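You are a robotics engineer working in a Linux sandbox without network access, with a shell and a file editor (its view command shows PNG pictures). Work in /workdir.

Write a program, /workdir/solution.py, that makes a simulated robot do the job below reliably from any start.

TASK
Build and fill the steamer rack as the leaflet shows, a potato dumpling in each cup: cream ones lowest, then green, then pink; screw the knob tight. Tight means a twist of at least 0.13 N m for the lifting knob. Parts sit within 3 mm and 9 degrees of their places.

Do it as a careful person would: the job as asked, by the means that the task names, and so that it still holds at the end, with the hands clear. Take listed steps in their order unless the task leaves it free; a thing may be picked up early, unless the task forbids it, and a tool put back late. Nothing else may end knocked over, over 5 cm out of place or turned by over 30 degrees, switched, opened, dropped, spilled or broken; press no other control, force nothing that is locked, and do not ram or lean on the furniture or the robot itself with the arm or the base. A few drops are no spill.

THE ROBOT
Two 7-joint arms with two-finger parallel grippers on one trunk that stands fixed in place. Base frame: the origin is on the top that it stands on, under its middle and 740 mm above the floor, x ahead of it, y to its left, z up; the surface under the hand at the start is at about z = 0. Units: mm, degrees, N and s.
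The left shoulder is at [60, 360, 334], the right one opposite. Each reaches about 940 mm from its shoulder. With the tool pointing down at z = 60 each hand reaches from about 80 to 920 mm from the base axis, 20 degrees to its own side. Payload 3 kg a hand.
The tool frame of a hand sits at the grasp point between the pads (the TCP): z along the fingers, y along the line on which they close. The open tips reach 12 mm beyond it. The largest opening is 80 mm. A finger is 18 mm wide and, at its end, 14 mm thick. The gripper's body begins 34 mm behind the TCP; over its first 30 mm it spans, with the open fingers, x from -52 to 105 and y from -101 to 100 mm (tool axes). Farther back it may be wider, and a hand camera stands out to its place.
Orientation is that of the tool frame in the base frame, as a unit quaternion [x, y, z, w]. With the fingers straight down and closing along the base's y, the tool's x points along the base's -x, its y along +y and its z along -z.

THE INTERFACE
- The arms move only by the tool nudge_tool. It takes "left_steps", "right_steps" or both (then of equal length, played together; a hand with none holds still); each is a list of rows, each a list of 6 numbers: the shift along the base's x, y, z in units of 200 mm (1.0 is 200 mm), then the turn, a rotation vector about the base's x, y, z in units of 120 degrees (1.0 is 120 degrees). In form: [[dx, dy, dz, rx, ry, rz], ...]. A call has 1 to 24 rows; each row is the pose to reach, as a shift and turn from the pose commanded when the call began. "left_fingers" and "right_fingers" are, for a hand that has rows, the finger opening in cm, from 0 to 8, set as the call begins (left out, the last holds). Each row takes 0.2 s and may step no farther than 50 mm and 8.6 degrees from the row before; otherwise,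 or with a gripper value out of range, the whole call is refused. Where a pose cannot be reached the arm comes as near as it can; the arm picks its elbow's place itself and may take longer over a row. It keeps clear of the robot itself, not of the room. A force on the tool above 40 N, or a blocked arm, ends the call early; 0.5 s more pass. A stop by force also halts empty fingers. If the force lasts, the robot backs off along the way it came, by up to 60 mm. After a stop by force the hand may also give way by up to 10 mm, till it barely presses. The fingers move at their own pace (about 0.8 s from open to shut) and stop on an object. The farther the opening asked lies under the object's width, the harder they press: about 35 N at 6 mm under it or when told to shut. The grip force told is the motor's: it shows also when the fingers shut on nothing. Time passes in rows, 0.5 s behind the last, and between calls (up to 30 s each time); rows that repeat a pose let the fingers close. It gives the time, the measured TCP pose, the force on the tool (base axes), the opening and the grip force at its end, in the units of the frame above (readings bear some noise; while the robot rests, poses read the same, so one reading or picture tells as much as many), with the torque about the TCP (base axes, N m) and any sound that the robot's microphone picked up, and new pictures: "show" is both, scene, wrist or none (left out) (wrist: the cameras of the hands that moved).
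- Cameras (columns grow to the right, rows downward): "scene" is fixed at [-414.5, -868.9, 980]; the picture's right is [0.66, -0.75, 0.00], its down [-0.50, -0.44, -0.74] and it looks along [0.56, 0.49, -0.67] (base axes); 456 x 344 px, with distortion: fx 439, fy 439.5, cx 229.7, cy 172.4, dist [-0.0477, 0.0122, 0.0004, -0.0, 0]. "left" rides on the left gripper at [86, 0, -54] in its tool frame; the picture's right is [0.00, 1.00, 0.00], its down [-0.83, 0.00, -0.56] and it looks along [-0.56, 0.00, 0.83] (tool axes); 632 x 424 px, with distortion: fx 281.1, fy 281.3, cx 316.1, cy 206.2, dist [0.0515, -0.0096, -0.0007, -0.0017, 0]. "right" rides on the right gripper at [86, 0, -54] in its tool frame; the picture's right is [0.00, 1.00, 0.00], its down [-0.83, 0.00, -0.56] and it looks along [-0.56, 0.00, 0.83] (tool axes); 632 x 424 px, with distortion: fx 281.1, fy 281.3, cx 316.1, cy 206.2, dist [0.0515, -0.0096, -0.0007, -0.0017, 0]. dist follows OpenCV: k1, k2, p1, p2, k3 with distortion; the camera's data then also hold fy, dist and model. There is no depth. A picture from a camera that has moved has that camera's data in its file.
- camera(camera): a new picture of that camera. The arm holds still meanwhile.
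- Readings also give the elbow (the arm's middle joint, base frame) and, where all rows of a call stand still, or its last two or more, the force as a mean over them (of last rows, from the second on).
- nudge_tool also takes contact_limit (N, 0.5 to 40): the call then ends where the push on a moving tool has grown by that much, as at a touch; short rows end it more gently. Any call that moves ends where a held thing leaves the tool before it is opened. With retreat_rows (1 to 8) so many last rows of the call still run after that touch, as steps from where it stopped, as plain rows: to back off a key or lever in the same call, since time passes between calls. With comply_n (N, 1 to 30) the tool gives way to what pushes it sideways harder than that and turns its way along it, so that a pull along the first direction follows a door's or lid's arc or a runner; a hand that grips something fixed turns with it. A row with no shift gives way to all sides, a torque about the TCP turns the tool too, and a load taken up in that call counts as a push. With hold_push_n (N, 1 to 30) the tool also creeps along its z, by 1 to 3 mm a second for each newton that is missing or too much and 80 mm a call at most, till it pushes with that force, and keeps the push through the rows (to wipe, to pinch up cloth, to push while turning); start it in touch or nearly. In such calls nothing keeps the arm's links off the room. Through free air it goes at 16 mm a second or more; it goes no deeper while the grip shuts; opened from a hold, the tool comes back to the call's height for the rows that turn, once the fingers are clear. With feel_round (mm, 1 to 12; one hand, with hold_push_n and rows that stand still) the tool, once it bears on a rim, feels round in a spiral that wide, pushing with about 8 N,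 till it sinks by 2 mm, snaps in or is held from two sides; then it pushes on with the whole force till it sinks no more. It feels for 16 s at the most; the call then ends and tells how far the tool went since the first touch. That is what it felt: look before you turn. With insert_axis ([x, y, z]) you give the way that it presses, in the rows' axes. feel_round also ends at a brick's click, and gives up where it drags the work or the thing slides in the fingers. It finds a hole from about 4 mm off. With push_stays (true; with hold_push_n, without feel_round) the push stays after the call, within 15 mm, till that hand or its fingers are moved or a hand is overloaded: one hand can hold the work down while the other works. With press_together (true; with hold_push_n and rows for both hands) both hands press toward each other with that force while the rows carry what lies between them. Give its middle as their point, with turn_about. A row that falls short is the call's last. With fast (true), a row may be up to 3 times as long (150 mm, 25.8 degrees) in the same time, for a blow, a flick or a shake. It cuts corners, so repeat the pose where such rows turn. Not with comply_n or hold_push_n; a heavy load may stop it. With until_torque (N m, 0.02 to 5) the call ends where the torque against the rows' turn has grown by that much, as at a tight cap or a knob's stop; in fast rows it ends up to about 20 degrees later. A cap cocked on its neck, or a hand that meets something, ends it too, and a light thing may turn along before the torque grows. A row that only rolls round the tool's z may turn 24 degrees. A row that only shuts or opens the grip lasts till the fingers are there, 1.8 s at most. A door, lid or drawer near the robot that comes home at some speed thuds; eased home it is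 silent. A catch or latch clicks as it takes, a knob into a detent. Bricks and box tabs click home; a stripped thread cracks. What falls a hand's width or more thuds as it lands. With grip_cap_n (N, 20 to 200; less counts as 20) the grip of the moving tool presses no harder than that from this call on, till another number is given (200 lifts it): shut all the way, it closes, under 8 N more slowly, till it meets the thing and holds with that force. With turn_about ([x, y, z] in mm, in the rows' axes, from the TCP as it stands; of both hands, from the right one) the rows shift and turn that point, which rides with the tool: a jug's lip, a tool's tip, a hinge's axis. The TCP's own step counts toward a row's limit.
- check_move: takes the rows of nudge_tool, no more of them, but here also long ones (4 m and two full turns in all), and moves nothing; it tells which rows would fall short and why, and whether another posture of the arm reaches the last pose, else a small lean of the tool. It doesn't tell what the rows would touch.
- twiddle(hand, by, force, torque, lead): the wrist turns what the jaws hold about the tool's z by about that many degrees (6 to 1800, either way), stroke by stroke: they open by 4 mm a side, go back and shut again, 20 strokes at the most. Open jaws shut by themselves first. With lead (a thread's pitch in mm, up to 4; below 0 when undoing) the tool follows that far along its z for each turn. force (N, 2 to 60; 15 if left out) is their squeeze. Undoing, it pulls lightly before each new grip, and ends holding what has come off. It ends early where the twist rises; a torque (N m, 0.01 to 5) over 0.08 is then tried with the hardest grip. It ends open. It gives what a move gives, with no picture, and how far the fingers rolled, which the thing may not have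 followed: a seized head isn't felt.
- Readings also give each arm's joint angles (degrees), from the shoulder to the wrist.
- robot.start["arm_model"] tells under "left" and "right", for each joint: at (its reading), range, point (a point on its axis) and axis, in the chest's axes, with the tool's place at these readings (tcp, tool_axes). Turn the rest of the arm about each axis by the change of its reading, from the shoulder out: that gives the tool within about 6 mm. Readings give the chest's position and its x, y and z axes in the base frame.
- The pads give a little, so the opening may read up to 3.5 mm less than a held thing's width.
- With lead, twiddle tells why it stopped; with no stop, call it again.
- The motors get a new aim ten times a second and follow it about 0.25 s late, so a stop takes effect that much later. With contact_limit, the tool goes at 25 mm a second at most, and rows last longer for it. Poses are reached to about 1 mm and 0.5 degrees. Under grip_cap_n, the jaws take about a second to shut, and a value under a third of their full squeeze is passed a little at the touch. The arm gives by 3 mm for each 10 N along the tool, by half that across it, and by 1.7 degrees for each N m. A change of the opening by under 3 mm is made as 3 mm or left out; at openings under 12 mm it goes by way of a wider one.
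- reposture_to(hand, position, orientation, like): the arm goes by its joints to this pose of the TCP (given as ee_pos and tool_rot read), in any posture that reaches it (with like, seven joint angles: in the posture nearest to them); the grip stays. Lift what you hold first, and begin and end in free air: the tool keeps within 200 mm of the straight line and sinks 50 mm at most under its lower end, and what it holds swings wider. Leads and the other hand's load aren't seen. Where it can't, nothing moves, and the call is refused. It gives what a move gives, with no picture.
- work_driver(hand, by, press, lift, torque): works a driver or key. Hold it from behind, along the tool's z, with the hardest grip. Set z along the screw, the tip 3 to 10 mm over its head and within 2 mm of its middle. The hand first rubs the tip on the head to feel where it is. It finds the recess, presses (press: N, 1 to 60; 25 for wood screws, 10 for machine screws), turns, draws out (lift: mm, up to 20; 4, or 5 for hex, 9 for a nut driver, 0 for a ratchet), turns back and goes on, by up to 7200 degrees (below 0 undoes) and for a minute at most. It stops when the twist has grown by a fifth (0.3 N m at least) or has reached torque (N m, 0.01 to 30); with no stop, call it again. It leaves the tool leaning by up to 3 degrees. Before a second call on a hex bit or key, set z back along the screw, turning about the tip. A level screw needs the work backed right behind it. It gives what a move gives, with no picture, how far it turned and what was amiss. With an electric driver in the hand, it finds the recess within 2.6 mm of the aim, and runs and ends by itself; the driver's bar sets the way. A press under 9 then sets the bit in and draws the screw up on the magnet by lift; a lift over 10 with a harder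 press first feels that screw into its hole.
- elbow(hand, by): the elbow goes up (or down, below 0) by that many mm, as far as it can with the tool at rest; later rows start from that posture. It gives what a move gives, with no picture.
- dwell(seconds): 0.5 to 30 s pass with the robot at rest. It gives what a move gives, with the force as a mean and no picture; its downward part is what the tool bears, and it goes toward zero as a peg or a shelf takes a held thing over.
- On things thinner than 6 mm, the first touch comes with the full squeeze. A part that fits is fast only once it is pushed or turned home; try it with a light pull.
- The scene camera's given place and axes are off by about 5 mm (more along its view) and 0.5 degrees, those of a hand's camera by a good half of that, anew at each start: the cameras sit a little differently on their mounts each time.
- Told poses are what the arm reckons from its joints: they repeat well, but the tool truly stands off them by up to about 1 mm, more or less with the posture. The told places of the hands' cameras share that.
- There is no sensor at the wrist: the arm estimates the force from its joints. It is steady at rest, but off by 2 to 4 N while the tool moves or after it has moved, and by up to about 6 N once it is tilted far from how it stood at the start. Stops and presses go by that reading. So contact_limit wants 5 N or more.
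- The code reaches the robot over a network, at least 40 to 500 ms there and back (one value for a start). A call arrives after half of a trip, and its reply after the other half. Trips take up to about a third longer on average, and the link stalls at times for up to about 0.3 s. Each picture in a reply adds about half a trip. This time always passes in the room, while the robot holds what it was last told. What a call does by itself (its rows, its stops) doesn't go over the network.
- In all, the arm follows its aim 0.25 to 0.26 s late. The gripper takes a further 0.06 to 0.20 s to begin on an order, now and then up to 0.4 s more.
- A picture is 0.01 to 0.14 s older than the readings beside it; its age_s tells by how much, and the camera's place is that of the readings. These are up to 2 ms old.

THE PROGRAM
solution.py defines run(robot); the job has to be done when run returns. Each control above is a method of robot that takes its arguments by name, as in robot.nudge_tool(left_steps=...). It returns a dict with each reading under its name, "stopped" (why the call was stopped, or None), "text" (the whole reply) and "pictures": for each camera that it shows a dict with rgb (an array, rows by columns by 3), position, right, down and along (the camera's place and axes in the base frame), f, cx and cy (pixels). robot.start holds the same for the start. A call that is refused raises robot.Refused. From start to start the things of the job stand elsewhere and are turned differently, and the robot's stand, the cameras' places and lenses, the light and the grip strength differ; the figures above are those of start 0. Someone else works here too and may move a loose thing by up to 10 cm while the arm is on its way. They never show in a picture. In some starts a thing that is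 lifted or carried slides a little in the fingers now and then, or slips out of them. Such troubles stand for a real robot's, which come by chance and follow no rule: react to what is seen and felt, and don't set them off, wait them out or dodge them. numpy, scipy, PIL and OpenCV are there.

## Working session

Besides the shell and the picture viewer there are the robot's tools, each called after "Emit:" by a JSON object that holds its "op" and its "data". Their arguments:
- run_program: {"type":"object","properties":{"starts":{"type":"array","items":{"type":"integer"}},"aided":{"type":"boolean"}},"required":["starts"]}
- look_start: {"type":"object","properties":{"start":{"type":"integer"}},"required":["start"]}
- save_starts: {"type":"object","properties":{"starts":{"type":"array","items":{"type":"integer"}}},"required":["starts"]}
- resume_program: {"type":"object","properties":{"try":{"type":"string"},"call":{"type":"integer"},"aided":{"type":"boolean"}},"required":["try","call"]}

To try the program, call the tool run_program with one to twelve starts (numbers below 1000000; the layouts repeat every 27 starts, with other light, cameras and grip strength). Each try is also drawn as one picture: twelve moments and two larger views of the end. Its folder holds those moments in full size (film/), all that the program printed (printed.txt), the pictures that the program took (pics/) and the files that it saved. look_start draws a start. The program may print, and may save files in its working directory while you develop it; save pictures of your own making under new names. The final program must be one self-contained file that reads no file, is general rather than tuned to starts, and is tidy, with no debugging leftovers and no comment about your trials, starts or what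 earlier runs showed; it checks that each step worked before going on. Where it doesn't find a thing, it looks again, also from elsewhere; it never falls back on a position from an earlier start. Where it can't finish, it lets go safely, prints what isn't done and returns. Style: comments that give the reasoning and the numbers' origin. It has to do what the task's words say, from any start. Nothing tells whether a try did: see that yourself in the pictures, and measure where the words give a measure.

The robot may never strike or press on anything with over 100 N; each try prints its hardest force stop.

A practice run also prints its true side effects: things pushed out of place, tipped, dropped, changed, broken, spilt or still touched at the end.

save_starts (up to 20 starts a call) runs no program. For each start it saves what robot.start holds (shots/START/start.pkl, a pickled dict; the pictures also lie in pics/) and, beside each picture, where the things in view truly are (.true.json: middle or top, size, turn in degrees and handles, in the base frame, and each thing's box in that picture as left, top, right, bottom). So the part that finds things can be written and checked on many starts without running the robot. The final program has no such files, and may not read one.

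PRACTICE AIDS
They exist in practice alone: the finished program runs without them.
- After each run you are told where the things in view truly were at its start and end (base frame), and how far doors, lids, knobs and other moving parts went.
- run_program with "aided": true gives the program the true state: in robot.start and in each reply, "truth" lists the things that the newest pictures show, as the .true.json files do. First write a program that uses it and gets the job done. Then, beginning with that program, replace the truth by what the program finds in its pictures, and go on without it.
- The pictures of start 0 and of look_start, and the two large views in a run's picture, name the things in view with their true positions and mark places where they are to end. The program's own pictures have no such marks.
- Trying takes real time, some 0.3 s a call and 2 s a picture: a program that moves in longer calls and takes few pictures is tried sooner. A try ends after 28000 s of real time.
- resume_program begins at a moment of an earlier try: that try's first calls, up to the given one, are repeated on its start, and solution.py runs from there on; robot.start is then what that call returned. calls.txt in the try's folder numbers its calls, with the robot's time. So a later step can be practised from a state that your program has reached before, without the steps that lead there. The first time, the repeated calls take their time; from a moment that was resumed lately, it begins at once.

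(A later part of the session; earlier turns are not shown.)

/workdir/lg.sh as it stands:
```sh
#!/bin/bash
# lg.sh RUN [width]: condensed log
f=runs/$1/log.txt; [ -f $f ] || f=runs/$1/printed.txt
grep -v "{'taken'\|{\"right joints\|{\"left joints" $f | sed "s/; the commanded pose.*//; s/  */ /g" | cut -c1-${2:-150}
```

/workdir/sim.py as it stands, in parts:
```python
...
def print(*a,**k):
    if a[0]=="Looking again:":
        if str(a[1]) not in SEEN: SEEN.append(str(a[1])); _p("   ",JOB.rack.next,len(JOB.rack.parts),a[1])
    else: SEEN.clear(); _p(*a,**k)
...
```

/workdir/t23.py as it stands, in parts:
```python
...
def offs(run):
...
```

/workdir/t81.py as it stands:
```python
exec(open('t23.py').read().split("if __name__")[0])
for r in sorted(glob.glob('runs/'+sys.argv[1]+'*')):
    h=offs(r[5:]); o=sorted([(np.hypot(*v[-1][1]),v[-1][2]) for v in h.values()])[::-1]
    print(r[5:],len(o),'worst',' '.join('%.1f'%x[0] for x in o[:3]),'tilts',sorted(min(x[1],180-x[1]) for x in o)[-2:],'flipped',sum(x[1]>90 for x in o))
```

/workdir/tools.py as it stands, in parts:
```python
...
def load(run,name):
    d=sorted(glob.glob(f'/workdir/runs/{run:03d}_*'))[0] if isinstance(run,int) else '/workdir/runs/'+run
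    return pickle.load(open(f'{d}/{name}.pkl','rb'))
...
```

Emit:
{"op": "run_program", "data": {"starts": [162,163,164,165,166,167,168,169,170,171,172,174], "aided": true}}

```text
start 162: the program ran to its end; ended at 1471 s after 894 calls; force stops 0; side effects: none; picture: runs/066_start162/film.png
truly, at the start (base frame, mm): steamer foot middle [384.0, -209.0, 94.0], turned -96.0 degrees; plain dumpling middle [233.0, -556.0, 25.0], turned -93.0 degrees; plain dumpling middle [377.0, -563.0, 25.0], turned -93.0 degrees; plain dumpling middle [305.0, -559.0, 25.0], turned -93.0 degrees; plain dumpling middle [240.0, -420.0, 25.0], turned -93.0 degrees; steamer tray middle [253.0, -23.0, 9.0], turned -80.0 degrees; spacer tube middle [209.0, -146.0, 14.0], turned -120.0 degrees; spinach dumpling middle [380.0, -495.0, 25.0], turned -93.0 degrees; spinach dumpling middle [387.0, -359.0, 25.0], turned -93.0 degrees; spinach dumpling middle [237.0, -488.0, 25.0], turned -93.0 degrees; spinach dumpling middle [309.0, -492.0, 25.0], turned -93.0 degrees; steamer tray middle [459.0, -21.0, 9.0], turned -95.0 degrees; spacer tube middle [203.0, -202.0, 14.0], turned -116.0 degrees; beet dumpling middle [312.0, -424.0, 25.0], turned -93.0 degrees; beet dumpling middle [384.0, -427.0, 25.0], turned -93.0 degrees; beet dumpling middle [243.0, -352.0, 25.0], turned -93.0 degrees
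truly, at the end (base frame, mm): steamer foot middle [389.0, -200.0, 94.0], turned -64.0 degrees; plain dumpling middle [373.0, -245.0, 41.0], turned -113.0 degrees; steamer tray middle [389.0, -200.0, 79.0], turned -64.0 degrees; spinach dumpling middle [374.0, -244.0, 87.0], turned -122.0 degrees; spinach dumpling middle [344.0, -186.0, 87.0], turned 40.0 degrees; steamer tray middle [389.0, -200.0, 33.0], turned -154.0 degrees; beet dumpling middle [344.0, -185.0, 133.0], turned 25.0 degrees; beet dumpling middle [433.0, -216.0, 133.0], turned -82.0 degrees; beet dumpling middle [373.0, -244.0, 133.0], turned -122.0 degrees; steamer tray middle [389.0, -200.0, 125.0], turned -64.0 degrees; drip cover middle [389.0, -201.0, 169.0], turned -155.0 degrees; lifting knob middle [389.0, -200.0, 190.0], turned -52.0 degrees; steamer leaflet middle [686.0, -309.0, 133.0], turned -96.0 degrees
Looking again: the tube is not where it was

start 163: the program ran to its end; ended at 1456 s after 873 calls; force stops 0; side effects: none; picture: runs/066_start163/film.png
truly, at the start (base frame, mm): steamer foot middle [320.0, -204.0, 94.0], turned -89.0 degrees; plain dumpling middle [238.0, -621.0, 25.0], turned -79.0 degrees; plain dumpling middle [379.0, -592.0, 25.0], turned -79.0 degrees; plain dumpling middle [308.0, -606.0, 25.0], turned -79.0 degrees; plain dumpling middle [211.0, -487.0, 25.0], turned -79.0 degrees; steamer tray middle [265.0, -30.0, 9.0], turned -88.0 degrees; spinach dumpling middle [365.0, -526.0, 25.0], turned -79.0 degrees; spinach dumpling middle [339.0, -392.0, 25.0], turned -79.0 degrees; spinach dumpling middle [224.0, -554.0, 25.0], turned -79.0 degrees; spinach dumpling middle [295.0, -540.0, 25.0], turned -79.0 degrees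; steamer tray middle [458.0, -23.0, 9.0], turned -98.0 degrees; beet dumpling middle [282.0, -473.0, 25.0], turned -79.0 degrees; beet dumpling middle [352.0, -459.0, 25.0], turned -79.0 degrees; beet dumpling middle [198.0, -421.0, 25.0], turned -79.0 degrees; beet dumpling middle [268.0, -406.0, 25.0], turned -79.0 degrees; steamer tray middle [234.0, 184.0, 9.0], turned -66.0 degrees
truly, at the end (base frame, mm): steamer foot middle [362.0, -172.0, 94.0], turned -58.0 degrees; plain dumpling middle [350.0, -216.0, 41.0], turned -101.0 degrees; steamer tray middle [361.0, -172.0, 33.0], turned -148.0 degrees; spinach dumpling middle [351.0, -217.0, 87.0], turned -96.0 degrees; steamer tray middle [361.0, -172.0, 79.0], turned -147.0 degrees; beet dumpling middle [351.0, -218.0, 133.0], turned -137.0 degrees; beet dumpling middle [316.0, -161.0, 133.0], turned 53.0 degrees; steamer tray middle [361.0, -171.0, 125.0], turned -58.0 degrees; drip cover middle [362.0, -172.0, 169.0], turned -148.0 degrees; lifting knob middle [362.0, -172.0, 190.0], turned -179.0 degrees; steamer leaflet middle [685.0, -243.0, 133.0], turned -91.0 degrees

start 164: the program ran to its end; ended at 1493 s after 790 calls; force stops 0; side effects: none; picture: runs/066_start164/film.png
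truly, at the start (base frame, mm): steamer foot middle [348.0, -232.0, 94.0], turned -95.0 degrees; plain dumpling middle [224.0, -610.0, 25.0], turned -89.0 degrees; plain dumpling middle [368.0, -606.0, 25.0], turned -89.0 degrees; plain dumpling middle [296.0, -608.0, 25.0], turned -89.0 degrees; plain dumpling middle [221.0, -474.0, 25.0], turned -89.0 degrees; steamer tray middle [244.0, -24.0, 9.0], turned -81.0 degrees; spacer tube middle [181.0, -142.0, 14.0], turned -81.0 degrees; spinach dumpling middle [366.0, -538.0, 25.0], turned -89.0 degrees; spinach dumpling middle [363.0, -402.0, 25.0], turned -89.0 degrees; spinach dumpling middle [223.0, -542.0, 25.0], turned -89.0 degrees; spinach dumpling middle [295.0, -540.0, 25.0], turned -89.0 degrees; steamer tray middle [449.0, -19.0, 9.0], turned -103.0 degrees; spacer tube middle [225.0, -168.0, 14.0], turned -110.0 degrees; beet dumpling middle [293.0, -472.0, 25.0], turned -89.0 degrees; beet dumpling middle [365.0, -470.0, 25.0], turned -89.0 degrees; beet dumpling middle [220.0, -406.0, 25.0], turned -89.0 degrees
truly, at the end (base frame, mm): steamer foot middle [396.0, -217.0, 94.0], turned -67.0 degrees; plain dumpling middle [439.0, -237.0, 41.0], turned -47.0 degrees; plain dumpling middle [377.0, -260.0, 41.0], turned -120.0 degrees; steamer tray middle [396.0, -217.0, 79.0], turned -67.0 degrees; spinach dumpling middle [377.0, -259.0, 87.0], turned -106.0 degrees; spinach dumpling middle [439.0, -235.0, 87.0], turned -61.0 degrees; steamer tray middle [396.0, -217.0, 33.0], turned -159.0 degrees; beet dumpling middle [353.0, -201.0, 133.0], turned 17.0 degrees; beet dumpling middle [379.0, -260.0, 133.0], turned -142.0 degrees; beet dumpling middle [440.0, -234.0, 133.0], turned -102.0 degrees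; steamer tray middle [396.0, -217.0, 125.0], turned -66.0 degrees; drip cover middle [396.0, -217.0, 169.0], turned -157.0 degrees; lifting knob middle [396.0, -217.0, 190.0], turned -148.0 degrees; steamer leaflet middle [692.0, -177.0, 133.0], turned -83.0 degrees

start 165: the program ran to its end; ended at 1737 s after 1083 calls; force stops 0; side effects: none; picture: runs/066_start165/film.png
truly, at the start (base frame, mm): steamer foot middle [379.0, -217.0, 94.0], turned -109.0 degrees; plain dumpling middle [255.0, -604.0, 25.0], turned -72.0 degrees; plain dumpling middle [392.0, -561.0, 25.0], turned -72.0 degrees; plain dumpling middle [324.0, -583.0, 25.0], turned -72.0 degrees; plain dumpling middle [214.0, -475.0, 25.0], turned -72.0 degrees; steamer tray middle [269.0, -16.0, 9.0], turned -88.0 degrees; spacer tube middle [175.0, -142.0, 14.0], turned -94.0 degrees; spinach dumpling middle [372.0, -496.0, 25.0], turned -72.0 degrees; spinach dumpling middle [330.0, -366.0, 25.0], turned -72.0 degrees; spinach dumpling middle [235.0, -540.0, 25.0], turned -72.0 degrees; spinach dumpling middle [303.0, -518.0, 25.0], turned -72.0 degrees; steamer tray middle [463.0, -27.0, 9.0], turned -95.0 degrees; spacer tube middle [245.0, -140.0, 14.0], turned -121.0 degrees; beet dumpling middle [282.0, -453.0, 25.0], turned -72.0 degrees; beet dumpling middle [351.0, -431.0, 25.0], turned -72.0 degrees; beet dumpling middle [193.0, -410.0, 25.0], turned -72.0 degrees
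truly, at the end (base frame, mm): steamer foot middle [379.0, -204.0, 94.0], turned -154.0 degrees; plain dumpling middle [364.0, -248.0, 41.0], turned -111.0 degrees; steamer tray middle [379.0, -204.0, 79.0], turned -150.0 degrees; spinach dumpling middle [367.0, -249.0, 87.0], turned -101.0 degrees; steamer tray middle [379.0, -204.0, 33.0], turned -63.0 degrees; beet dumpling middle [335.0, -190.0, 133.0], turned 48.0 degrees; beet dumpling middle [364.0, -248.0, 133.0], turned -116.0 degrees; beet dumpling middle [423.0, -219.0, 133.0], turned -65.0 degrees; steamer tray middle [379.0, -204.0, 125.0], turned -63.0 degrees; drip cover middle [380.0, -204.0, 169.0], turned -65.0 degrees; lifting knob middle [379.0, -204.0, 190.0], turned 143.0 degrees; steamer leaflet middle [713.0, -262.0, 133.0], turned -91.0 degrees
Looking again: a move was cut short: stopped in row 19 (right hand): the held thing left the tool; the co
Looking again: a move was cut short: stopped in row 5 (right hand): the held thing left the tool; the com
Looking again: a move was cut short: stopped in row 5 (right hand): the held thing left the tool; the com
Looking again: a move was cut short: stopped in row 6 (right hand): the held thing left the tool; the com

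start 166: the program ran to its end; ended at 1800 s after 976 calls; force stops 0; side effects: none; picture: runs/066_start166/film.png
truly, at the start (base frame, mm): steamer foot middle [338.0, -215.0, 94.0], turned -77.0 degrees; plain dumpling middle [261.0, -599.0, 25.0], turned -76.0 degrees; plain dumpling middle [400.0, -563.0, 25.0], turned -76.0 degrees; plain dumpling middle [331.0, -581.0, 25.0], turned -76.0 degrees; plain dumpling middle [227.0, -467.0, 25.0], turned -76.0 degrees; steamer tray middle [275.0, -20.0, 9.0], turned -82.0 degrees; spacer tube middle [180.0, -158.0, 14.0], turned -94.0 degrees; spinach dumpling middle [383.0, -497.0, 25.0], turned -76.0 degrees; spinach dumpling middle [349.0, -366.0, 25.0], turned -76.0 degrees; spinach dumpling middle [244.0, -533.0, 25.0], turned -76.0 degrees; spinach dumpling middle [314.0, -515.0, 25.0], turned -76.0 degrees; steamer tray middle [465.0, -17.0, 9.0], turned -100.0 degrees; spacer tube middle [223.0, -156.0, 14.0], turned -100.0 degrees; beet dumpling middle [297.0, -449.0, 25.0], turned -76.0 degrees; beet dumpling middle [366.0, -431.0, 25.0], turned -76.0 degrees; beet dumpling middle [210.0, -402.0, 25.0], turned -76.0 degrees
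truly, at the end (base frame, mm): steamer tray middle [370.0, -188.0, 125.0], turned -61.0 degrees; drip cover middle [370.0, -188.0, 169.0], turned -152.0 degrees; lifting knob middle [370.0, -188.0, 190.0], turned -173.0 degrees; steamer leaflet middle [698.0, -146.0, 133.0], turned -88.0 degrees
Looking again: the cream dumpling is not in the fingers as it was

start 167: the program ran to its end; ended at 1712 s after 852 calls; force stops 0; side effects: none; picture: runs/066_start167/film.png
truly, at the start (base frame, mm): steamer foot middle [328.0, -199.0, 94.0], turned -88.0 degrees; plain dumpling middle [230.0, -583.0, 25.0], turned -92.0 degrees; plain dumpling middle [374.0, -589.0, 25.0], turned -92.0 degrees; plain dumpling middle [302.0, -586.0, 25.0], turned -92.0 degrees; plain dumpling middle [235.0, -448.0, 25.0], turned -92.0 degrees; steamer tray middle [257.0, -28.0, 9.0], turned -86.0 degrees; spacer tube middle [198.0, -143.0, 14.0], turned -112.0 degrees; spinach dumpling middle [376.0, -521.0, 25.0], turned -92.0 degrees; spinach dumpling middle [382.0, -385.0, 25.0], turned -92.0 degrees; spinach dumpling middle [232.0, -516.0, 25.0], turned -92.0 degrees; spinach dumpling middle [304.0, -518.0, 25.0], turned -92.0 degrees; steamer tray middle [460.0, -10.0, 9.0], turned -104.0 degrees; spacer tube middle [177.0, -195.0, 14.0], turned -92.0 degrees; beet dumpling middle [307.0, -450.0, 25.0], turned -92.0 degrees; beet dumpling middle [379.0, -453.0, 25.0], turned -92.0 degrees; beet dumpling middle [238.0, -380.0, 25.0], turned -92.0 degrees
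truly, at the end (base frame, mm): steamer foot middle [370.0, -189.0, 94.0], turned -61.0 degrees; plain dumpling middle [325.0, -176.0, 41.0], turned 89.0 degrees; steamer tray middle [370.0, -189.0, 33.0], turned -61.0 degrees; spinach dumpling middle [382.0, -144.0, 87.0], turned 2.0 degrees; spinach dumpling middle [324.0, -176.0, 87.0], turned 53.0 degrees; steamer tray middle [369.0, -189.0, 79.0], turned -151.0 degrees; beet dumpling middle [383.0, -144.0, 133.0], turned -38.0 degrees; beet dumpling middle [325.0, -176.0, 133.0], turned 23.0 degrees; steamer tray middle [370.0, -189.0, 125.0], turned -61.0 degrees; drip cover middle [370.0, -189.0, 169.0], turned -151.0 degrees; lifting knob middle [370.0, -189.0, 190.0], turned -130.0 degrees; steamer leaflet middle [668.0, -265.0, 133.0], turned -91.0 degrees

start 168: the program ran to its end; ended at 1392 s after 803 calls; force stops 0; side effects: none; picture: runs/066_start168/film.png
truly, at the start (base frame, mm): steamer foot middle [337.0, -196.0, 94.0], turned -83.0 degrees; plain dumpling middle [272.0, -618.0, 25.0], turned -71.0 degrees; plain dumpling middle [409.0, -571.0, 25.0], turned -71.0 degrees; plain dumpling middle [341.0, -595.0, 25.0], turned -71.0 degrees; plain dumpling middle [228.0, -489.0, 25.0], turned -71.0 degrees; steamer tray middle [257.0, -20.0, 9.0], turned -88.0 degrees; spacer tube middle [186.0, -154.0, 14.0], turned -105.0 degrees; spinach dumpling middle [387.0, -507.0, 25.0], turned -71.0 degrees; spinach dumpling middle [342.0, -378.0, 25.0], turned -71.0 degrees; spinach dumpling middle [250.0, -554.0, 25.0], turned -71.0 degrees; spinach dumpling middle [318.0, -530.0, 25.0], turned -71.0 degrees; steamer tray middle [460.0, -10.0, 9.0], turned -104.0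 degrees; spacer tube middle [206.0, -215.0, 14.0], turned -94.0 degrees; beet dumpling middle [296.0, -466.0, 25.0], turned -71.0 degrees; beet dumpling middle [364.0, -443.0, 25.0], turned -71.0 degrees; beet dumpling middle [206.0, -425.0, 25.0], turned -71.0 degrees
truly, at the end (base frame, mm): steamer foot middle [371.0, -187.0, 94.0], turned -61.0 degrees; plain dumpling middle [327.0, -174.0, 41.0], turned 53.0 degrees; steamer tray middle [371.0, -187.0, 79.0], turned -150.0 degrees; spinach dumpling middle [326.0, -174.0, 87.0], turned 12.0 degrees; steamer tray middle [371.0, -186.0, 33.0], turned -151.0 degrees; beet dumpling middle [384.0, -142.0, 133.0], turned -12.0 degrees; beet dumpling middle [326.0, -173.0, 133.0], turned 53.0 degrees; steamer tray middle [370.0, -186.0, 125.0], turned -62.0 degrees; drip cover middle [371.0, -187.0, 169.0], turned -151.0 degrees; lifting knob middle [371.0, -187.0, 190.0], turned -124.0 degrees; steamer leaflet middle [689.0, -179.0, 133.0], turned -85.0 degrees

start 169: the program ran to its end; ended at 2795 s after 1405 calls; force stops 0; side effects: none; picture: runs/066_start169/film.png
truly, at the start (base frame, mm): steamer foot middle [393.0, -225.0, 94.0], turned -108.0 degrees; plain dumpling middle [223.0, -590.0, 25.0], turned -101.0 degrees; plain dumpling middle [365.0, -617.0, 25.0], turned -101.0 degrees; plain dumpling middle [294.0, -603.0, 25.0], turned -101.0 degrees; plain dumpling middle [249.0, -456.0, 25.0], turned -101.0 degrees; steamer tray middle [267.0, -36.0, 9.0], turned -89.0 degrees; spacer tube middle [273.0, -258.0, 14.0], turned -66.0 degrees; spinach dumpling middle [378.0, -550.0, 25.0], turned -101.0 degrees; spinach dumpling middle [404.0, -417.0, 25.0],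 turned -101.0 degrees; spinach dumpling middle [236.0, -523.0, 25.0], turned -101.0 degrees; spinach dumpling middle [307.0, -537.0, 25.0], turned -101.0 degrees; steamer tray middle [455.0, -20.0, 9.0], turned -103.0 degrees; spacer tube middle [221.0, -159.0, 14.0], turned -110.0 degrees; beet dumpling middle [320.0, -470.0, 25.0], turned -101.0 degrees; beet dumpling middle [391.0, -484.0, 25.0], turned -101.0 degrees; beet dumpling middle [262.0, -389.0, 25.0], turned -101.0 degrees
truly, at the end (base frame, mm): steamer foot middle [450.0, -211.0, 94.0], turned -71.0 degrees; plain dumpling middle [431.0, -248.0, 41.0], turned -150.0 degrees; plain dumpling middle [408.0, -189.0, 41.0], turned 29.0 degrees; steamer tray middle [450.0, -210.0, 79.0], turned -161.0 degrees; spinach dumpling middle [431.0, -252.0, 87.0], turned -160.0 degrees; spinach dumpling middle [407.0, -190.0, 87.0], turned -117.0 degrees; steamer tray middle [450.0, -211.0, 33.0], turned -162.0 degrees; beet dumpling middle [407.0, -190.0, 133.0], turned 41.0 degrees; beet dumpling middle [492.0, -231.0, 133.0], turned -99.0 degrees; beet dumpling middle [429.0, -252.0, 133.0], turned 107.0 degrees; steamer tray middle [450.0, -211.0, 125.0], turned -71.0 degrees; drip cover middle [449.0, -211.0, 169.0], turned -70.0 degrees; lifting knob middle [450.0, -211.0, 190.0], turned 97.0 degrees; steamer leaflet middle [683.0, -137.0, 133.0], turned -89.0 degrees
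Looking again: the green dumpling is not in the fingers as it was
Looking again: a move was cut short: stopped in row 5 (right hand): the held thing left the tool; the com
Looking again: a move was cut short: stopped in row 12 (right hand): the held thing left the tool; the co
Looking again: the pink dumpling is not in the fingers as it was
Looking again: the pink dumpling is not where it seemed to be

start 170: the program ran to its end; ended at 1834 s after 1069 calls; force stops 0; side effects: none; picture: runs/066_start170/film.png
truly, at the start (base frame, mm): steamer foot middle [343.0, -200.0, 94.0], turned -98.0 degrees; plain dumpling middle [202.0, -554.0, 25.0], turned -110.0 degrees; plain dumpling middle [338.0, -602.0, 25.0], turned -110.0 degrees; plain dumpling middle [270.0, -578.0, 25.0], turned -110.0 degrees; plain dumpling middle [248.0, -426.0, 25.0], turned -110.0 degrees; steamer tray middle [275.0, -20.0, 9.0], turned -82.0 degrees; spacer tube middle [191.0, -141.0, 14.0], turned -116.0 degrees; spinach dumpling middle [361.0, -538.0, 25.0], turned -110.0 degrees; spinach dumpling middle [407.0, -410.0, 25.0], turned -110.0 degrees; spinach dumpling middle [225.0, -490.0, 25.0], turned -110.0 degrees; spinach dumpling middle [293.0, -514.0, 25.0], turned -110.0 degrees; steamer tray middle [460.0, -10.0, 9.0], turned -104.0 degrees; spacer tube middle [192.0, -207.0, 14.0], turned -99.0 degrees; beet dumpling middle [316.0, -450.0, 25.0], turned -110.0 degrees; beet dumpling middle [384.0, -474.0, 25.0], turned -110.0 degrees; beet dumpling middle [271.0, -362.0, 25.0], turned -110.0 degrees
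truly, at the end (base frame, mm): steamer foot middle [352.0, -177.0, 94.0], turned -58.0 degrees; steamer tray middle [352.0, -177.0, 33.0], turned -151.0 degrees; steamer tray middle [351.0, -178.0, 79.0], turned 122.0 degrees; beet dumpling middle [363.0, -131.0, 133.0], turned -50.0 degrees; beet dumpling middle [306.0, -167.0, 133.0], turned -19.0 degrees; steamer tray middle [352.0, -177.0, 125.0], turned -148.0 degrees; drip cover middle [352.0, -178.0, 169.0], turned -59.0 degrees; lifting knob middle [352.0, -177.0, 190.0], turned -147.0 degrees; steamer leaflet middle [677.0, -180.0, 133.0], turned -89.0 degrees
Looking again: a move was cut short: stopped in row 4 (right hand): the held thing left the tool; the com
Looking again: a move was cut short: stopped in row 5 (right hand): the held thing left the tool; the com
Looking again: the lid met the stud

start 171: the program ran to its end; ended at 1471 s after 876 calls; force stops 0; side effects: none; picture: runs/066_start171/film.png
truly, at the start (base frame, mm): steamer foot middle [333.0, -230.0, 94.0], turned -89.0 degrees; plain dumpling middle [226.0, -611.0, 25.0], turned -94.0 degrees; plain dumpling middle [370.0, -621.0, 25.0], turned -94.0 degrees; plain dumpling middle [298.0, -616.0, 25.0], turned -94.0 degrees; plain dumpling middle [236.0, -475.0, 25.0], turned -94.0 degrees; steamer tray middle [253.0, -17.0, 9.0], turned -93.0 degrees; spacer tube middle [232.0, -129.0, 14.0], turned -82.0 degrees; spinach dumpling middle [375.0, -554.0, 25.0], turned -94.0 degrees; spinach dumpling middle [385.0, -418.0, 25.0], turned -94.0 degrees; spinach dumpling middle [231.0, -543.0, 25.0], turned -94.0 degrees; spinach dumpling middle [303.0, -548.0, 25.0], turned -94.0 degrees; steamer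 tray middle [474.0, -19.0, 9.0], turned -103.0 degrees; spacer tube middle [183.0, -179.0, 14.0], turned -102.0 degrees; beet dumpling middle [308.0, -481.0, 25.0], turned -94.0 degrees; beet dumpling middle [380.0, -486.0, 25.0], turned -94.0 degrees; beet dumpling middle [241.0, -407.0, 25.0], turned -94.0 degrees
truly, at the end (base frame, mm): steamer foot middle [387.0, -200.0, 94.0], turned -64.0 degrees; steamer tray middle [387.0, -200.0, 79.0], turned -155.0 degrees; steamer tray middle [388.0, -200.0, 33.0], turned -154.0 degrees; steamer tray middle [387.0, -200.0, 125.0], turned -64.0 degrees; drip cover middle [388.0, -200.0, 169.0], turned -64.0 degrees; lifting knob middle [387.0, -200.0, 190.0], turned -153.0 degrees; steamer leaflet middle [692.0, -225.0, 133.0], turned -93.0 degrees
Looking again: the green dumpling is not where it was

start 172: the program ran to its end; ended at 2007 s after 1081 calls; force stops 0; side effects: none; picture: runs/066_start172/film.png
truly, at the start (base frame, mm): steamer foot middle [396.0, -215.0, 94.0], turned -102.0 degrees; plain dumpling middle [270.0, -609.0, 25.0], turned -72.0 degrees; plain dumpling middle [406.0, -564.0, 25.0], turned -72.0 degrees; plain dumpling middle [338.0, -587.0, 25.0], turned -72.0 degrees; plain dumpling middle [227.0, -480.0, 25.0], turned -72.0 degrees; steamer tray middle [261.0, -19.0, 9.0], turned -95.0 degrees; spacer tube middle [181.0, -221.0, 14.0], turned -92.0 degrees; spinach dumpling middle [385.0, -499.0, 25.0], turned -72.0 degrees; spinach dumpling middle [342.0, -370.0, 25.0], turned -72.0 degrees; spinach dumpling middle [248.0, -545.0, 25.0], turned -72.0 degrees; spinach dumpling middle [317.0, -522.0, 25.0], turned -72.0 degrees; steamer tray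 middle [474.0, -21.0, 9.0], turned -106.0 degrees; spacer tube middle [238.0, -151.0, 14.0], turned -76.0 degrees; beet dumpling middle [295.0, -458.0, 25.0], turned -72.0 degrees; beet dumpling middle [364.0, -435.0, 25.0], turned -72.0 degrees; beet dumpling middle [205.0, -416.0, 25.0], turned -72.0 degrees
truly, at the end (base frame, mm): steamer foot middle [388.0, -201.0, 94.0], turned -66.0 degrees; plain dumpling middle [402.0, -156.0, 41.0], turned -39.0 degrees; plain dumpling middle [344.0, -185.0, 41.0], turned 47.0 degrees; steamer tray middle [388.0, -201.0, 79.0], turned -153.0 degrees; spinach dumpling middle [404.0, -156.0, 87.0], turned -38.0 degrees; spinach dumpling middle [344.0, -186.0, 87.0], turned 11.0 degrees; steamer tray middle [388.0, -201.0, 33.0], turned -156.0 degrees; beet dumpling middle [404.0, -156.0, 133.0], turned -21.0 degrees; beet dumpling middle [371.0, -245.0, 133.0], turned -139.0 degrees; beet dumpling middle [344.0, -185.0, 133.0], turned 38.0 degrees; steamer tray middle [388.0, -201.0, 125.0], turned -66.0 degrees; drip cover middle [388.0, -201.0, 169.0], turned -157.0 degrees; lifting knob middle [388.0, -201.0, 190.0], turned -148.0 degrees; steamer leaflet middle [706.0, -188.0, 133.0], turned -88.0 degrees
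Looking again: the tube is not where it was
Looking again: the tube is not where it was
Looking again: the stud does not show in the hole

start 174: the program ran to its end; ended at 1475 s after 926 calls; force stops 0; side effects: none; picture: runs/066_start174/film.png
truly, at the start (base frame, mm): steamer foot middle [378.0, -217.0, 94.0], turned -78.0 degrees; plain dumpling middle [227.0, -615.0, 25.0], turned -85.0 degrees; plain dumpling middle [370.0, -601.0, 25.0], turned -85.0 degrees; plain dumpling middle [298.0, -608.0, 25.0], turned -85.0 degrees; plain dumpling middle [214.0, -479.0, 25.0], turned -85.0 degrees; steamer tray middle [276.0, -30.0, 9.0], turned -84.0 degrees; spacer tube middle [244.0, -161.0, 14.0], turned -82.0 degrees; spinach dumpling middle [364.0, -533.0, 25.0], turned -85.0 degrees; spinach dumpling middle [351.0, -398.0, 25.0], turned -85.0 degrees; spinach dumpling middle [220.0, -547.0, 25.0], turned -85.0 degrees; spinach dumpling middle [292.0, -540.0, 25.0], turned -85.0 degrees; steamer tray middle [491.0, -21.0, 9.0], turned -102.0 degrees; spacer tube middle [188.0, -165.0, 14.0], turned -98.0 degrees; beet dumpling middle [285.0, -472.0, 25.0], turned -85.0 degrees; beet dumpling middle [357.0, -466.0, 25.0], turned -85.0 degrees; beet dumpling middle [207.0, -412.0, 25.0], turned -85.0 degrees
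truly, at the end (base frame, mm): steamer tray middle [397.0, -217.0, 79.0], turned -65.0 degrees; steamer tray middle [397.0, -217.0, 33.0], turned -157.0 degrees; beet dumpling middle [353.0, -199.0, 133.0], turned 21.0 degrees; steamer tray middle [397.0, -217.0, 125.0], turned 23.0 degrees; drip cover middle [397.0, -217.0, 169.0], turned -68.0 degrees; lifting knob middle [397.0, -217.0, 190.0], turned -145.0 degrees; steamer leaflet middle [703.0, -111.0, 133.0], turned -92.0 degrees
Looking again: the tray catches on the post's shoulder
```

```bash
cd /workdir; python3 t81.py 066 2>&1 | cut -c1-150; sed -n 1,25p t23.py | cut -c1-220; ./lg.sh 066_start169 130 | grep "^#\|Looking\|in cup\|cups\|stand\|regrip" | sed -n 8,200p | cut -c1-110
```

```text
066_start162 8 worst 1.8 1.6 1.4 tilts [0, 0] flipped 0
066_start163 12 worst 2.2 1.7 1.6 tilts [0, 0] flipped 0
066_start164 8 worst 2.3 1.3 1.0 tilts [0, 0] flipped 0
066_start165 8 worst 1.6 1.3 1.1 tilts [0, 0] flipped 0
066_start166 8 worst 1.1 1.1 1.1 tilts [0, 0] flipped 0
066_start167 12 worst 1.6 1.6 1.6 tilts [0, 0] flipped 0
066_start168 12 worst 2.0 1.9 1.6 tilts [0, 0] flipped 0
066_start169 8 worst 5.8 1.9 1.3 tilts [0, 0] flipped 1
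066_start170 8 worst 1.4 1.2 1.2 tilts [0, 0] flipped 0
066_start171 8 worst 1.0 0.9 0.6 tilts [0, 0] flipped 0
066_start172 8 worst 3.1 1.6 1.4 tilts [0, 0] flipped 0
066_start174 12 worst 1.6 1.3 1.2 tilts [0, 0] flipped 0
from dev import *
def offs(run):
    hist={}
    for f in sorted(glob.glob('runs/%s/[0-9][0-9][0-9].pkl'%run)):
        T=pickle.load(open(f,'rb')).get('truth') or []
        tr=[t for t in T if 'tray' in t['name'] and t['centre'][2]>25 and t['centre'][2]<130 and t['tilt']<2]
        for d in T:
            if 'dumpling' not in d['name']: continue
            for t in tr:
                if abs(d['centre'][2]-t['centre'][2]-8.5)<3 and apart(d['centre'],t['centre'])<60:
                    cups=np.array(t['centre'])+CUPS@spin(t['yaw']).T; k=np.argmin([apart(c,d['centre']) for c in cups])
                    hist.setdefault((round(t['centre'][2]/46),k),[]).append((f[-7:-4],(np.array(d['centre'])-cups[k])[:2],d['tilt']))
    return hist
if __name__=='__main__':
  for r in sorted(glob.glob('runs/'+sys.argv[1]+'*')):
    h=offs(r[5:]); print(r[5:],' '.join('%.1f>%.1f'%(np.hypot(*v[0][1]),np.hypot(*v[-1][1])) for k,v in sorted(h.items())))
  for k,v in sorted(offs(sys.argv[2]).items())[:4]: print(k,[(a,*b.round().astype(int).tolist()) for a,b,c in v[::max(len(v)//8,1)]])
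# 5 cream call 226 pic 48 t 413.4 cpu 30
# 6 cream call 252 pic 53 t 463.9 cpu 34
# 7 cream call 277 pic 58 t 513.0 cpu 37
 cups {0, 1, 2, 3} {0, 1, 2, 3} []
 in cup 0 [ -0.38 0.45 -14.09] 2.14 0.45 065
 in cup 1 [ 0.17 0.19 -15.43] 2.2 0.41 066
 in cup 2 [ 0.76 0.21 -15.44] 2.23 0.19 067
 in cup 3 [ 0.33 0.79 -15.37] 2.22 0.13 068
# 8 tray call 320 pic 68 t 585.1 cpu 40
# 9 tube call 356 pic 77 t 646.5 cpu 42
# 10 green call 390 pic 83 t 710.4 cpu 44
# 11 green call 417 pic 88 t 764.2 cpu 49
# 12 green call 441 pic 93 t 811.0 cpu 53
Looking again: the green dumpling is not in the fingers as it was
# 13 green call 460 pic 96 t 848.4 cpu 56
 cups {2, 3} {2, 3} []
 in cup 2 [ 0.65 0.7 -8.44] 2.15 2.24 102
 in cup 3 [ 0.46 -0.07 -10.52] 2.38 0.07 103
# 14 green call 490 pic 106 t 885.9 cpu 60
# 15 green call 538 pic 117 t 986.4 cpu 67
# 16 green call 570 pic 122 t 1047.5 cpu 70
 cups {0, 1, 2, 3} {0, 1, 2, 3} []
 in cup 0 [ 0.5 0.18 -10.55] 2.38 0.09 129
 in cup 1 [ 0.85 0.7 -11.65] 2.42 0.18 130
 in cup 2 [ 0.67 0.56 -9.42] 2.33 2.02 131
 in cup 3 [ 0.61 0.64 -10.62] 2.41 0.02 132
# 17 tray call 616 pic 132 t 1129.0 cpu 73
# 18 tube call 663 pic 142 t 1206.6 cpu 76
Looking again: a move was cut short: stopped in row 5 (right hand): the held thing left the tool
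# 19 tube call 675 pic 144 t 1228.6 cpu 78
 cups set() set() []
# 20 tube call 701 pic 152 t 1262.2 cpu 84
 regrip tube [246.99 -99.12 0. ] [-0.43 -0.9 0.05] [248.34 -96.29 18.39 64.52 -52. 0. ] 6.0
# 21 tube call 759 pic 161 t 1401.3 cpu 96
Looking again: a move was cut short: stopped in row 12 (right hand): the held thing left the tool
# 22 tube call 789 pic 166 t 1469.0 cpu 104
 cups set() set() []
# 23 tube call 820 pic 174 t 1508.9 cpu 109
 regrip tube [164.37 -28.7 0. ] [-1. 0.02 0.04] [164.98 -28.71 18.83 179.09 35. 0. ] 6.0
# 24 tube call 879 pic 183 t 1654.5 cpu 123
# 25 pink call 920 pic 192 t 1739.6 cpu 130
# 26 pink call 945 pic 197 t 1788.2 cpu 134
# 27 pink call 969 pic 202 t 1834.2 cpu 138
# 28 pink call 997 pic 207 t 1886.3 cpu 141
Looking again: the pink dumpling is not in the fingers as it was
# 29 pink call 1016 pic 209 t 1927.7 cpu 142
 cups {0, 1, 3} {0, 1, 3} []
 in cup 0 [-0.93 -0.96 -5.7 ] 2.5 0.2 215
 in cup 1 [-0.42 -1.46 -6.53] 2.49 0.09 216
 in cup 3 [ 0.14 0.2 -5.69] 2.48 0.17 217
# 30 pink call 1049 pic 220 t 1969.0 cpu 147
 regrip pink [ 238.88 -317.62 0. ] [-0.72 0.67 0.18] [ 239.33 -318.04 26.56 137.33 35. 0. ] 3.33
# 31 pink call 1120 pic 229 t 2121.5 cpu 159
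Looking again: the pink dumpling is not where it seemed to be
# 32 pink call 1131 pic 232 t 2146.8 cpu 162
 cups {0, 1, 3} {0, 1, 3} []
 in cup 0 [-0.71 -0.64 -5.68] 2.47 0.28 237
 in cup 1 [-0.23 -1.65 -5.68] 2.48 0.23 238
 in cup 3 [ 0.58 0.37 -6.5 ] 2.5 0.04 239
# 33 pink call 1162 pic 242 t 2188.3 cpu 168
 cups {0, 1, 2, 3} {0, 1, 2, 3} []
 in cup 0 [-0.48 -0.61 -5.6 ] 2.48 0.05 255
 in cup 1 [-0.04 -1.36 -5.59] 2.48 0.15 256
 in cup 2 [ 0.95 -1.31 -6.63] 2.43 2.72 257
 in cup 3 [ 0.31 0.23 -5.63] 2.48 0.06 258
# 34 pink call 1247 pic 258 t 2346.7 cpu 175
 cups {0, 1, 2, 3} {0, 1, 2, 3} []
 in cup 0 [ 0.07 -0.5 -5.62] 2.49 0.15 265
 in cup 1 [-0.02 -0.78 -5.69] 2.43 0.12 266
 in cup 2 [ 1.2 -0.71 -6.5 ] 2.36 0.36 267
 in cup 3 [ 0.36 -0.11 -6.58] 2.45 0.08 268
# 35 lid call 1297 pic 268 t 2431.8 cpu 179
# 36 knob call 1335 pic 277 t 2495.1 cpu 181
# 37 twist call 1373 pic 283 t 2567.3 cpu 184
```

```bash
cd /workdir; cat > t92.py <<'EOF'
exec(open('t23.py').read().split("if __name__")[0])
for r in sys.argv[1:]:
    h=offs(r); print(r)
    for k,v in sorted(h.items(),key=lambda kv:-np.hypot(*kv[1][-1][1]))[:2]:
        out=[];last=None
        for n,o,t in v:
            if last is None or np.hypot(*(o-last))>1.3: out.append('%s:(%.1f %.1f t%d)'%(n,*o,t)); last=o
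        print(' ',k,' '.join(out[:30]),'| last',v[-1][0], 'mean of last 5',np.mean([x[1] for x in v[-5:]],0))
EOF
python3 t92.py 066_start169 066_start172 066_start164 066_start163
```

```text
066_start169
  (1, np.int64(0)) 048:(-0.5 1.2 t0) 096:(2.5 5.2 t0) | last 288 mean of last 5 [2.52 5.23]
  (2, np.int64(0)) 093:(1.0 1.0 t0) 096:(1.0 3.0 t0) 117:(1.0 -0.0 t0) | last 288 mean of last 5 [1.33 0.82]
066_start172
  (1, np.int64(2)) 052:(-1.4 0.2 t0) 074:(-3.4 0.2 t0) | last 237 mean of last 5 [-2.54  0.3 ]
  (1, np.int64(0)) 062:(-0.6 0.8 t0) 074:(-1.6 1.8 t0) | last 237 mean of last 5 [-1.46  0.9 ]
066_start164
  (2, np.int64(3)) 094:(-0.2 1.9 t0) | last 164 mean of last 5 [-1.24  1.95]
  (1, np.int64(3)) 053:(1.6 -0.5 t0) 164:(0.3 -1.3 t0) | last 164 mean of last 5 [ 0.77 -0.67]
066_start163
  (1, np.int64(0)) 057:(-0.3 1.2 t0) | last 179 mean of last 5 [0.31 2.03]
  (1, np.int64(1)) 042:(-0.2 -0.3 t0) 072:(0.0 1.5 t0) | last 179 mean of last 5 [-0.03  1.51]
```

```bash
cd /workdir; ./lg.sh 066_start169 170 | awk '/^# 12 /,/^# 15 /' | cut -c1-170; awk '$1>=452 && $1<=462 {print $1,$2,$3,$4,$5,$20,$21,$22,$23,$24}' runs/066_start169/arm.txt; echo; ./lg.sh 066_start172 170 | awk '/^# 7 /,/^# 10 /' | cut -c1-150; cat > t93.py <<'EOF'
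from dev import *
for run,ns in (('066_start169',('094','095','096','097')),('066_start172',('068','072','073','074','075'))):
  for n in ns:
    T=pickle.load(open('runs/%s/%s.pkl'%(run,n),'rb'))['truth']
    print(run,n,[(t['name'][:9],*map(int,t['centre']),int(t['yaw']),int(t['tilt'])) for t in T if ('foot' in t['name'] or ('tray' in t['name'] and t['centre'][2]>25) or ('dumpling' in t['name'] and t['centre'][2]>30))])
EOF
python3 t93.py | cut -c1-420
```

```text
# 12 green call 441 pic 93 t 811.0 cpu 53
 margins [7.64 7.44]
 plan 1 [ 403.8 -418.13 10. ] [ 403.23 -418.33 33.06 20. -25. 0. ] [ 406.89 -191.36 99.38 120. -25. 0. ]
 seen green [ 404.11 -417.1 10. ] [0.31 1.03 0. ] 0.0
 grip [ 403.54 -417.31 33.06 20. -25. 0. ] [-0.44 -0.19 0.14] 37.2 1.3
 in hand [-1.62 -0.85 0. ] [0. 0. 0.]
 ! 458 nudge_tool 845.3 {'heard': 'thud'}
Looking again: the green dumpling is not in the fingers as it was
# 13 green call 460 pic 96 t 848.4 cpu 56
 post [0. 0.4 0. ] -0.36
 cups {2, 3} {2, 3} []
 in cup 2 [ 0.65 0.7 -8.44] 2.15 2.24 102
 in cup 3 [ 0.46 -0.07 -10.52] 2.38 0.07 103
 lumps knob 0.8 0.98 [ 530. -530. 0.]
# 14 green call 490 pic 106 t 885.9 cpu 60
 inspected green [ 263.81 -168.71 14.59] [ 0.75 -0.37 -1.41] 0.08 3.31 107 108 109
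 inspected knob [ 530.12 -530.08 13.75] [ 0.12 -0.08 -2.25] 0.0 3.1 110 111 112
 margins [7.89]
 plan 2 [ 429.26 -253.3 73.3 ] [ 429.1 -252.71 99.38 -75. -25. 0. ] [ 429.1 -252.71 99.38 -75. -25. 0. ]
 seen green [ 430.49 -251.05 73.3 ] [1.23 2.24 0. ] 0.0
 grip [ 430.33 -250.47 99.38 -75. -25. 0. ] [ 0.37 0.27 -0.58] 37.2 1.1
 in hand [-0.09 1.95 0. ] [0. 0. 0.]
 in hand [-0.02 -0.01 0. ] [0. 0. 0.]
 dots [0.01 0.29 3.3 ]
 in hand [-0.04 0.01 0. ] [0. 0. 0.]
 low dots 7 [0.57 0.24 0. ]
 placed [ 0.68 0.56 17.8 ]
# 15 green call 538 pic 117 t 986.4 cpu 67
452.000 836.200 403.100 -417.500 33.200 37.200 0.700 0.500 0.100 0.700
453.000 837.600 403.100 -417.500 33.200 37.200 0.600 0.500 0.100 0.700
454.000 839.000 403.100 -417.500 33.200 37.200 1.300 0.500 0.000 0.700
455.000 841.200 402.900 -417.200 68.500 37.200 1.000 -0.900 -0.300 0.600
458.000 845.300 404.700 -336.300 225.000 37.100 0.000 -0.500 0.300 1.700
459.000 848.400 407.100 -191.300 224.900 37.100 0.000 0.100 0.000 1.500

# 7 cream call 253 pic 57 t 438.4 cpu 39
 margins [7.43 7.52]
 plan 2 [ 225.4 -480.64 10. ] [ 225.91 -480.99 33.22 -35. -35. 0. ] [ 372.91 -245.7 53.69 -70. -35. 0. ]
 seen cream [ 227.49 -480.79 10. ] [ 2.08 -0.15 0. ] 0.0
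 grip [ 227.99 -481.14 33.22 -35. -35. 0. ] [ 0.71 -0.26 0.58] 37.4 1.5
 in hand [ 0.67 -0.01 0. ] [0. 0. 0.]
 in hand [-0.04 -0.1 0. ] [0. 0. 0.]
 dots [ 0.09 -0.45 3.3 ]
 in hand [-0.01 0. 0. ] [0. 0. 0.]
 low dots 4 [0.74 0.53 0. ]
 placed [-0.27 -0.01 17.8 ]
# 8 cream call 279 pic 62 t 484.6 cpu 41
 margins [7.43]
 plan 1 [ 336.94 -587.46 10. ] [ 336.34 -587.35 33.06 -10. -25. 0. ] [ 343.71 -185.35 53.38 120. -25. 0. ]
 seen cream [ 339.03 -586.68 10. ] [2.09 0.78 0. ] 0.0
 loose 36.9 36.8 0.1
 grip [ 338.43 -586.58 33.06 -10. -25. 0. ] [0.77 0.18 0.24] 35.8 0.7
 in hand [ 0.26 0.59 -0. ] [0. 0. 0.]
 in hand [ 0.17 -0.16 0. ] [0. 0. 0.]
 dots [-0.01 -0.07 3.3 ]
 in hand [-0. -0.07 0. ] [0. 0. 0.]
 low dots 8 [ 0.62 -0.5 0. ]
 placed [-0.06 0.64 17.8 ]
 cups {0, 1, 2, 3} {0, 1, 2, 3} []
 in cup 0 [ 0.08 -0.52 -12.84] 2.18 1.48 069
 in cup 1 [ 0.29 -0.48 -14.05] 2.24 1.15 070
 in cup 2 [ 0.71 0.09 -14.08] 2.27 1.38 071
 in cup 3 [ 0.34 -0.41 -15.47] 2.28 None 072
# 9 cream call 333 pic 72 t 570.8 cpu 44
 margins [7.87]
 plan 3 [ 432.99 -215.83 27.3 ] [ 432.42 -216.04 53.38 20. -25. 0. ] [ 432.42 -216.04 53.38 20. -25. 0. ]
 seen cream [ 433.06 -215.83 27.3 ] [0.07 0. 0. ] 0.0
 loose 36.98 37.1 1.0
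 grip [ 432.49 -216.04 53.38 20. -25. 0. ] [ 0.41 0.44 -0.28] 36.3 1.9
 in hand [-3.41 -1.17 0. ] [0. 0. 0.]
 in hand [-0.2 0.54 0. ] [0. 0. 0.]
 dots [-0.45 -0.97 3.3 ]
 in hand [ 0.18 -0.5 0. ] [0. 0. 0.]
 low dots 5 [0.33 0.46 0. ]
 placed [ 0.45 -0.25 17.8 ]
 cups {0, 1, 2, 3} {0, 1, 2, 3} []
 in cup 0 [ -0.45 -0.21 -11.49] 1.93 0.37 079
 in cup 1 [ 0.1 -0.94 -11.52] 2.19 2.67 080
 in cup 2 [ -0.68 -0.29 -12.76] 2.11 1.89 081
 in cup 3 [ -0.19 -0.4 -14.11] 2.3 1.62 082
# 10 cream call 383 pic 82 t 647.7 cpu 47
066_start169 094 [('steamer f', 450, -211, 94, -70, 0), ('plain dum', 428, -252, 42, -152, 0), ('plain dum', 472, -169, 42, 17, 0), ('plain dum', 408, -189, 42, 29, 0), ('plain dum', 491, -232, 42, -117, 0), ('steamer t', 450, -210, 79, -160, 0), ('spinach d', 431, -252, 87, -159, 0), ('spinach d', 492, -230, 87, -72, 0), ('steamer t', 450, -211, 33, -162, 0)]
066_start169 095 [('steamer f', 450, -211, 94, -70, 0), ('plain dum', 428, -252, 42, -152, 0), ('plain dum', 472, -169, 42, 17, 0), ('plain dum', 408, -189, 42, 29, 0), ('plain dum', 491, -232, 42, -117, 0), ('steamer t', 450, -210, 79, -160, 0), ('spinach d', 431, -252, 87, -159, 0), ('spinach d', 402, -417, 60, -96, 0), ('spinach d', 492, -230, 87, -72, 0), ('steamer t', 450, -211, 33, -162, 0)]
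066_start169 096 [('steamer f', 450, -211, 94, -70, 0), ('plain dum', 431, -248, 42, -150, 0), ('plain dum', 472, -169, 42, 17, 0), ('plain dum', 408, -189, 42, 29, 0), ('plain dum', 491, -232, 42, -117, 0), ('steamer t', 450, -210, 79, -160, 0), ('spinach d', 431, -250, 87, -161, 0), ('spinach d', 492, -230, 87, -73, 0), ('steamer t', 450, -211, 33, -162, 0)]
066_start169 097 [('steamer f', 450, -211, 94, -70, 0), ('plain dum', 431, -248, 42, -150, 0), ('plain dum', 472, -169, 42, 17, 0), ('plain dum', 408, -189, 42, 29, 0), ('plain dum', 491, -232, 42, -117, 0), ('steamer t', 450, -210, 79, -160, 0), ('spinach d', 431, -250, 87, -161, 0), ('spinach d', 492, -230, 87, -73, 0), ('steamer t', 450, -211, 33, -162, 0)]
066_start172 068 [('steamer f', 388, -201, 94, -64, 0), ('plain dum', 432, -216, 42, -111, 0), ('plain dum', 402, -156, 42, -37, 0), ('plain dum', 343, -186, 42, 49, 0), ('plain dum', 373, -245, 42, -106, 0), ('steamer t', 388, -201, 33, -154, 0)]
066_start172 072 [('steamer f', 388, -201, 94, -64, 0), ('plain dum', 432, -216, 42, -111, 0), ('plain dum', 402, -156, 42, -37, 0), ('plain dum', 343, -186, 42, 49, 0), ('plain dum', 373, -245, 42, -106, 0), ('steamer t', 388, -201, 33, -154, 0)]
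066_start172 073 [('steamer f', 388, -201, 94, -64, 0), ('plain dum', 432, -216, 42, -111, 0), ('plain dum', 402, -156, 42, -37, 0), ('plain dum', 343, -186, 42, 49, 0), ('plain dum', 373, -245, 42, -106, 0), ('steamer t', 388, -201, 33, -154, 0)]
066_start172 074 [('steamer f', 388, -201, 94, -64, 0), ('plain dum', 429, -217, 76, -119, 0), ('plain dum', 400, -156, 42, -37, 0), ('plain dum', 345, -187, 42, 48, 0), ('plain dum', 371, -244, 42, -106, 0), ('steamer t', 388, -201, 33, -154, 0)]
066_start172 075 [('steamer f', 388, -201, 94, -64, 0), ('plain dum', 429, -218, 213, -120, 0), ('plain dum', 400, -156, 42, -37, 0), ('plain dum', 345, -187, 42, 48, 0), ('plain dum', 371, -244, 42, -106, 0), ('steamer t', 388, -201, 33, -154, 0)]
```

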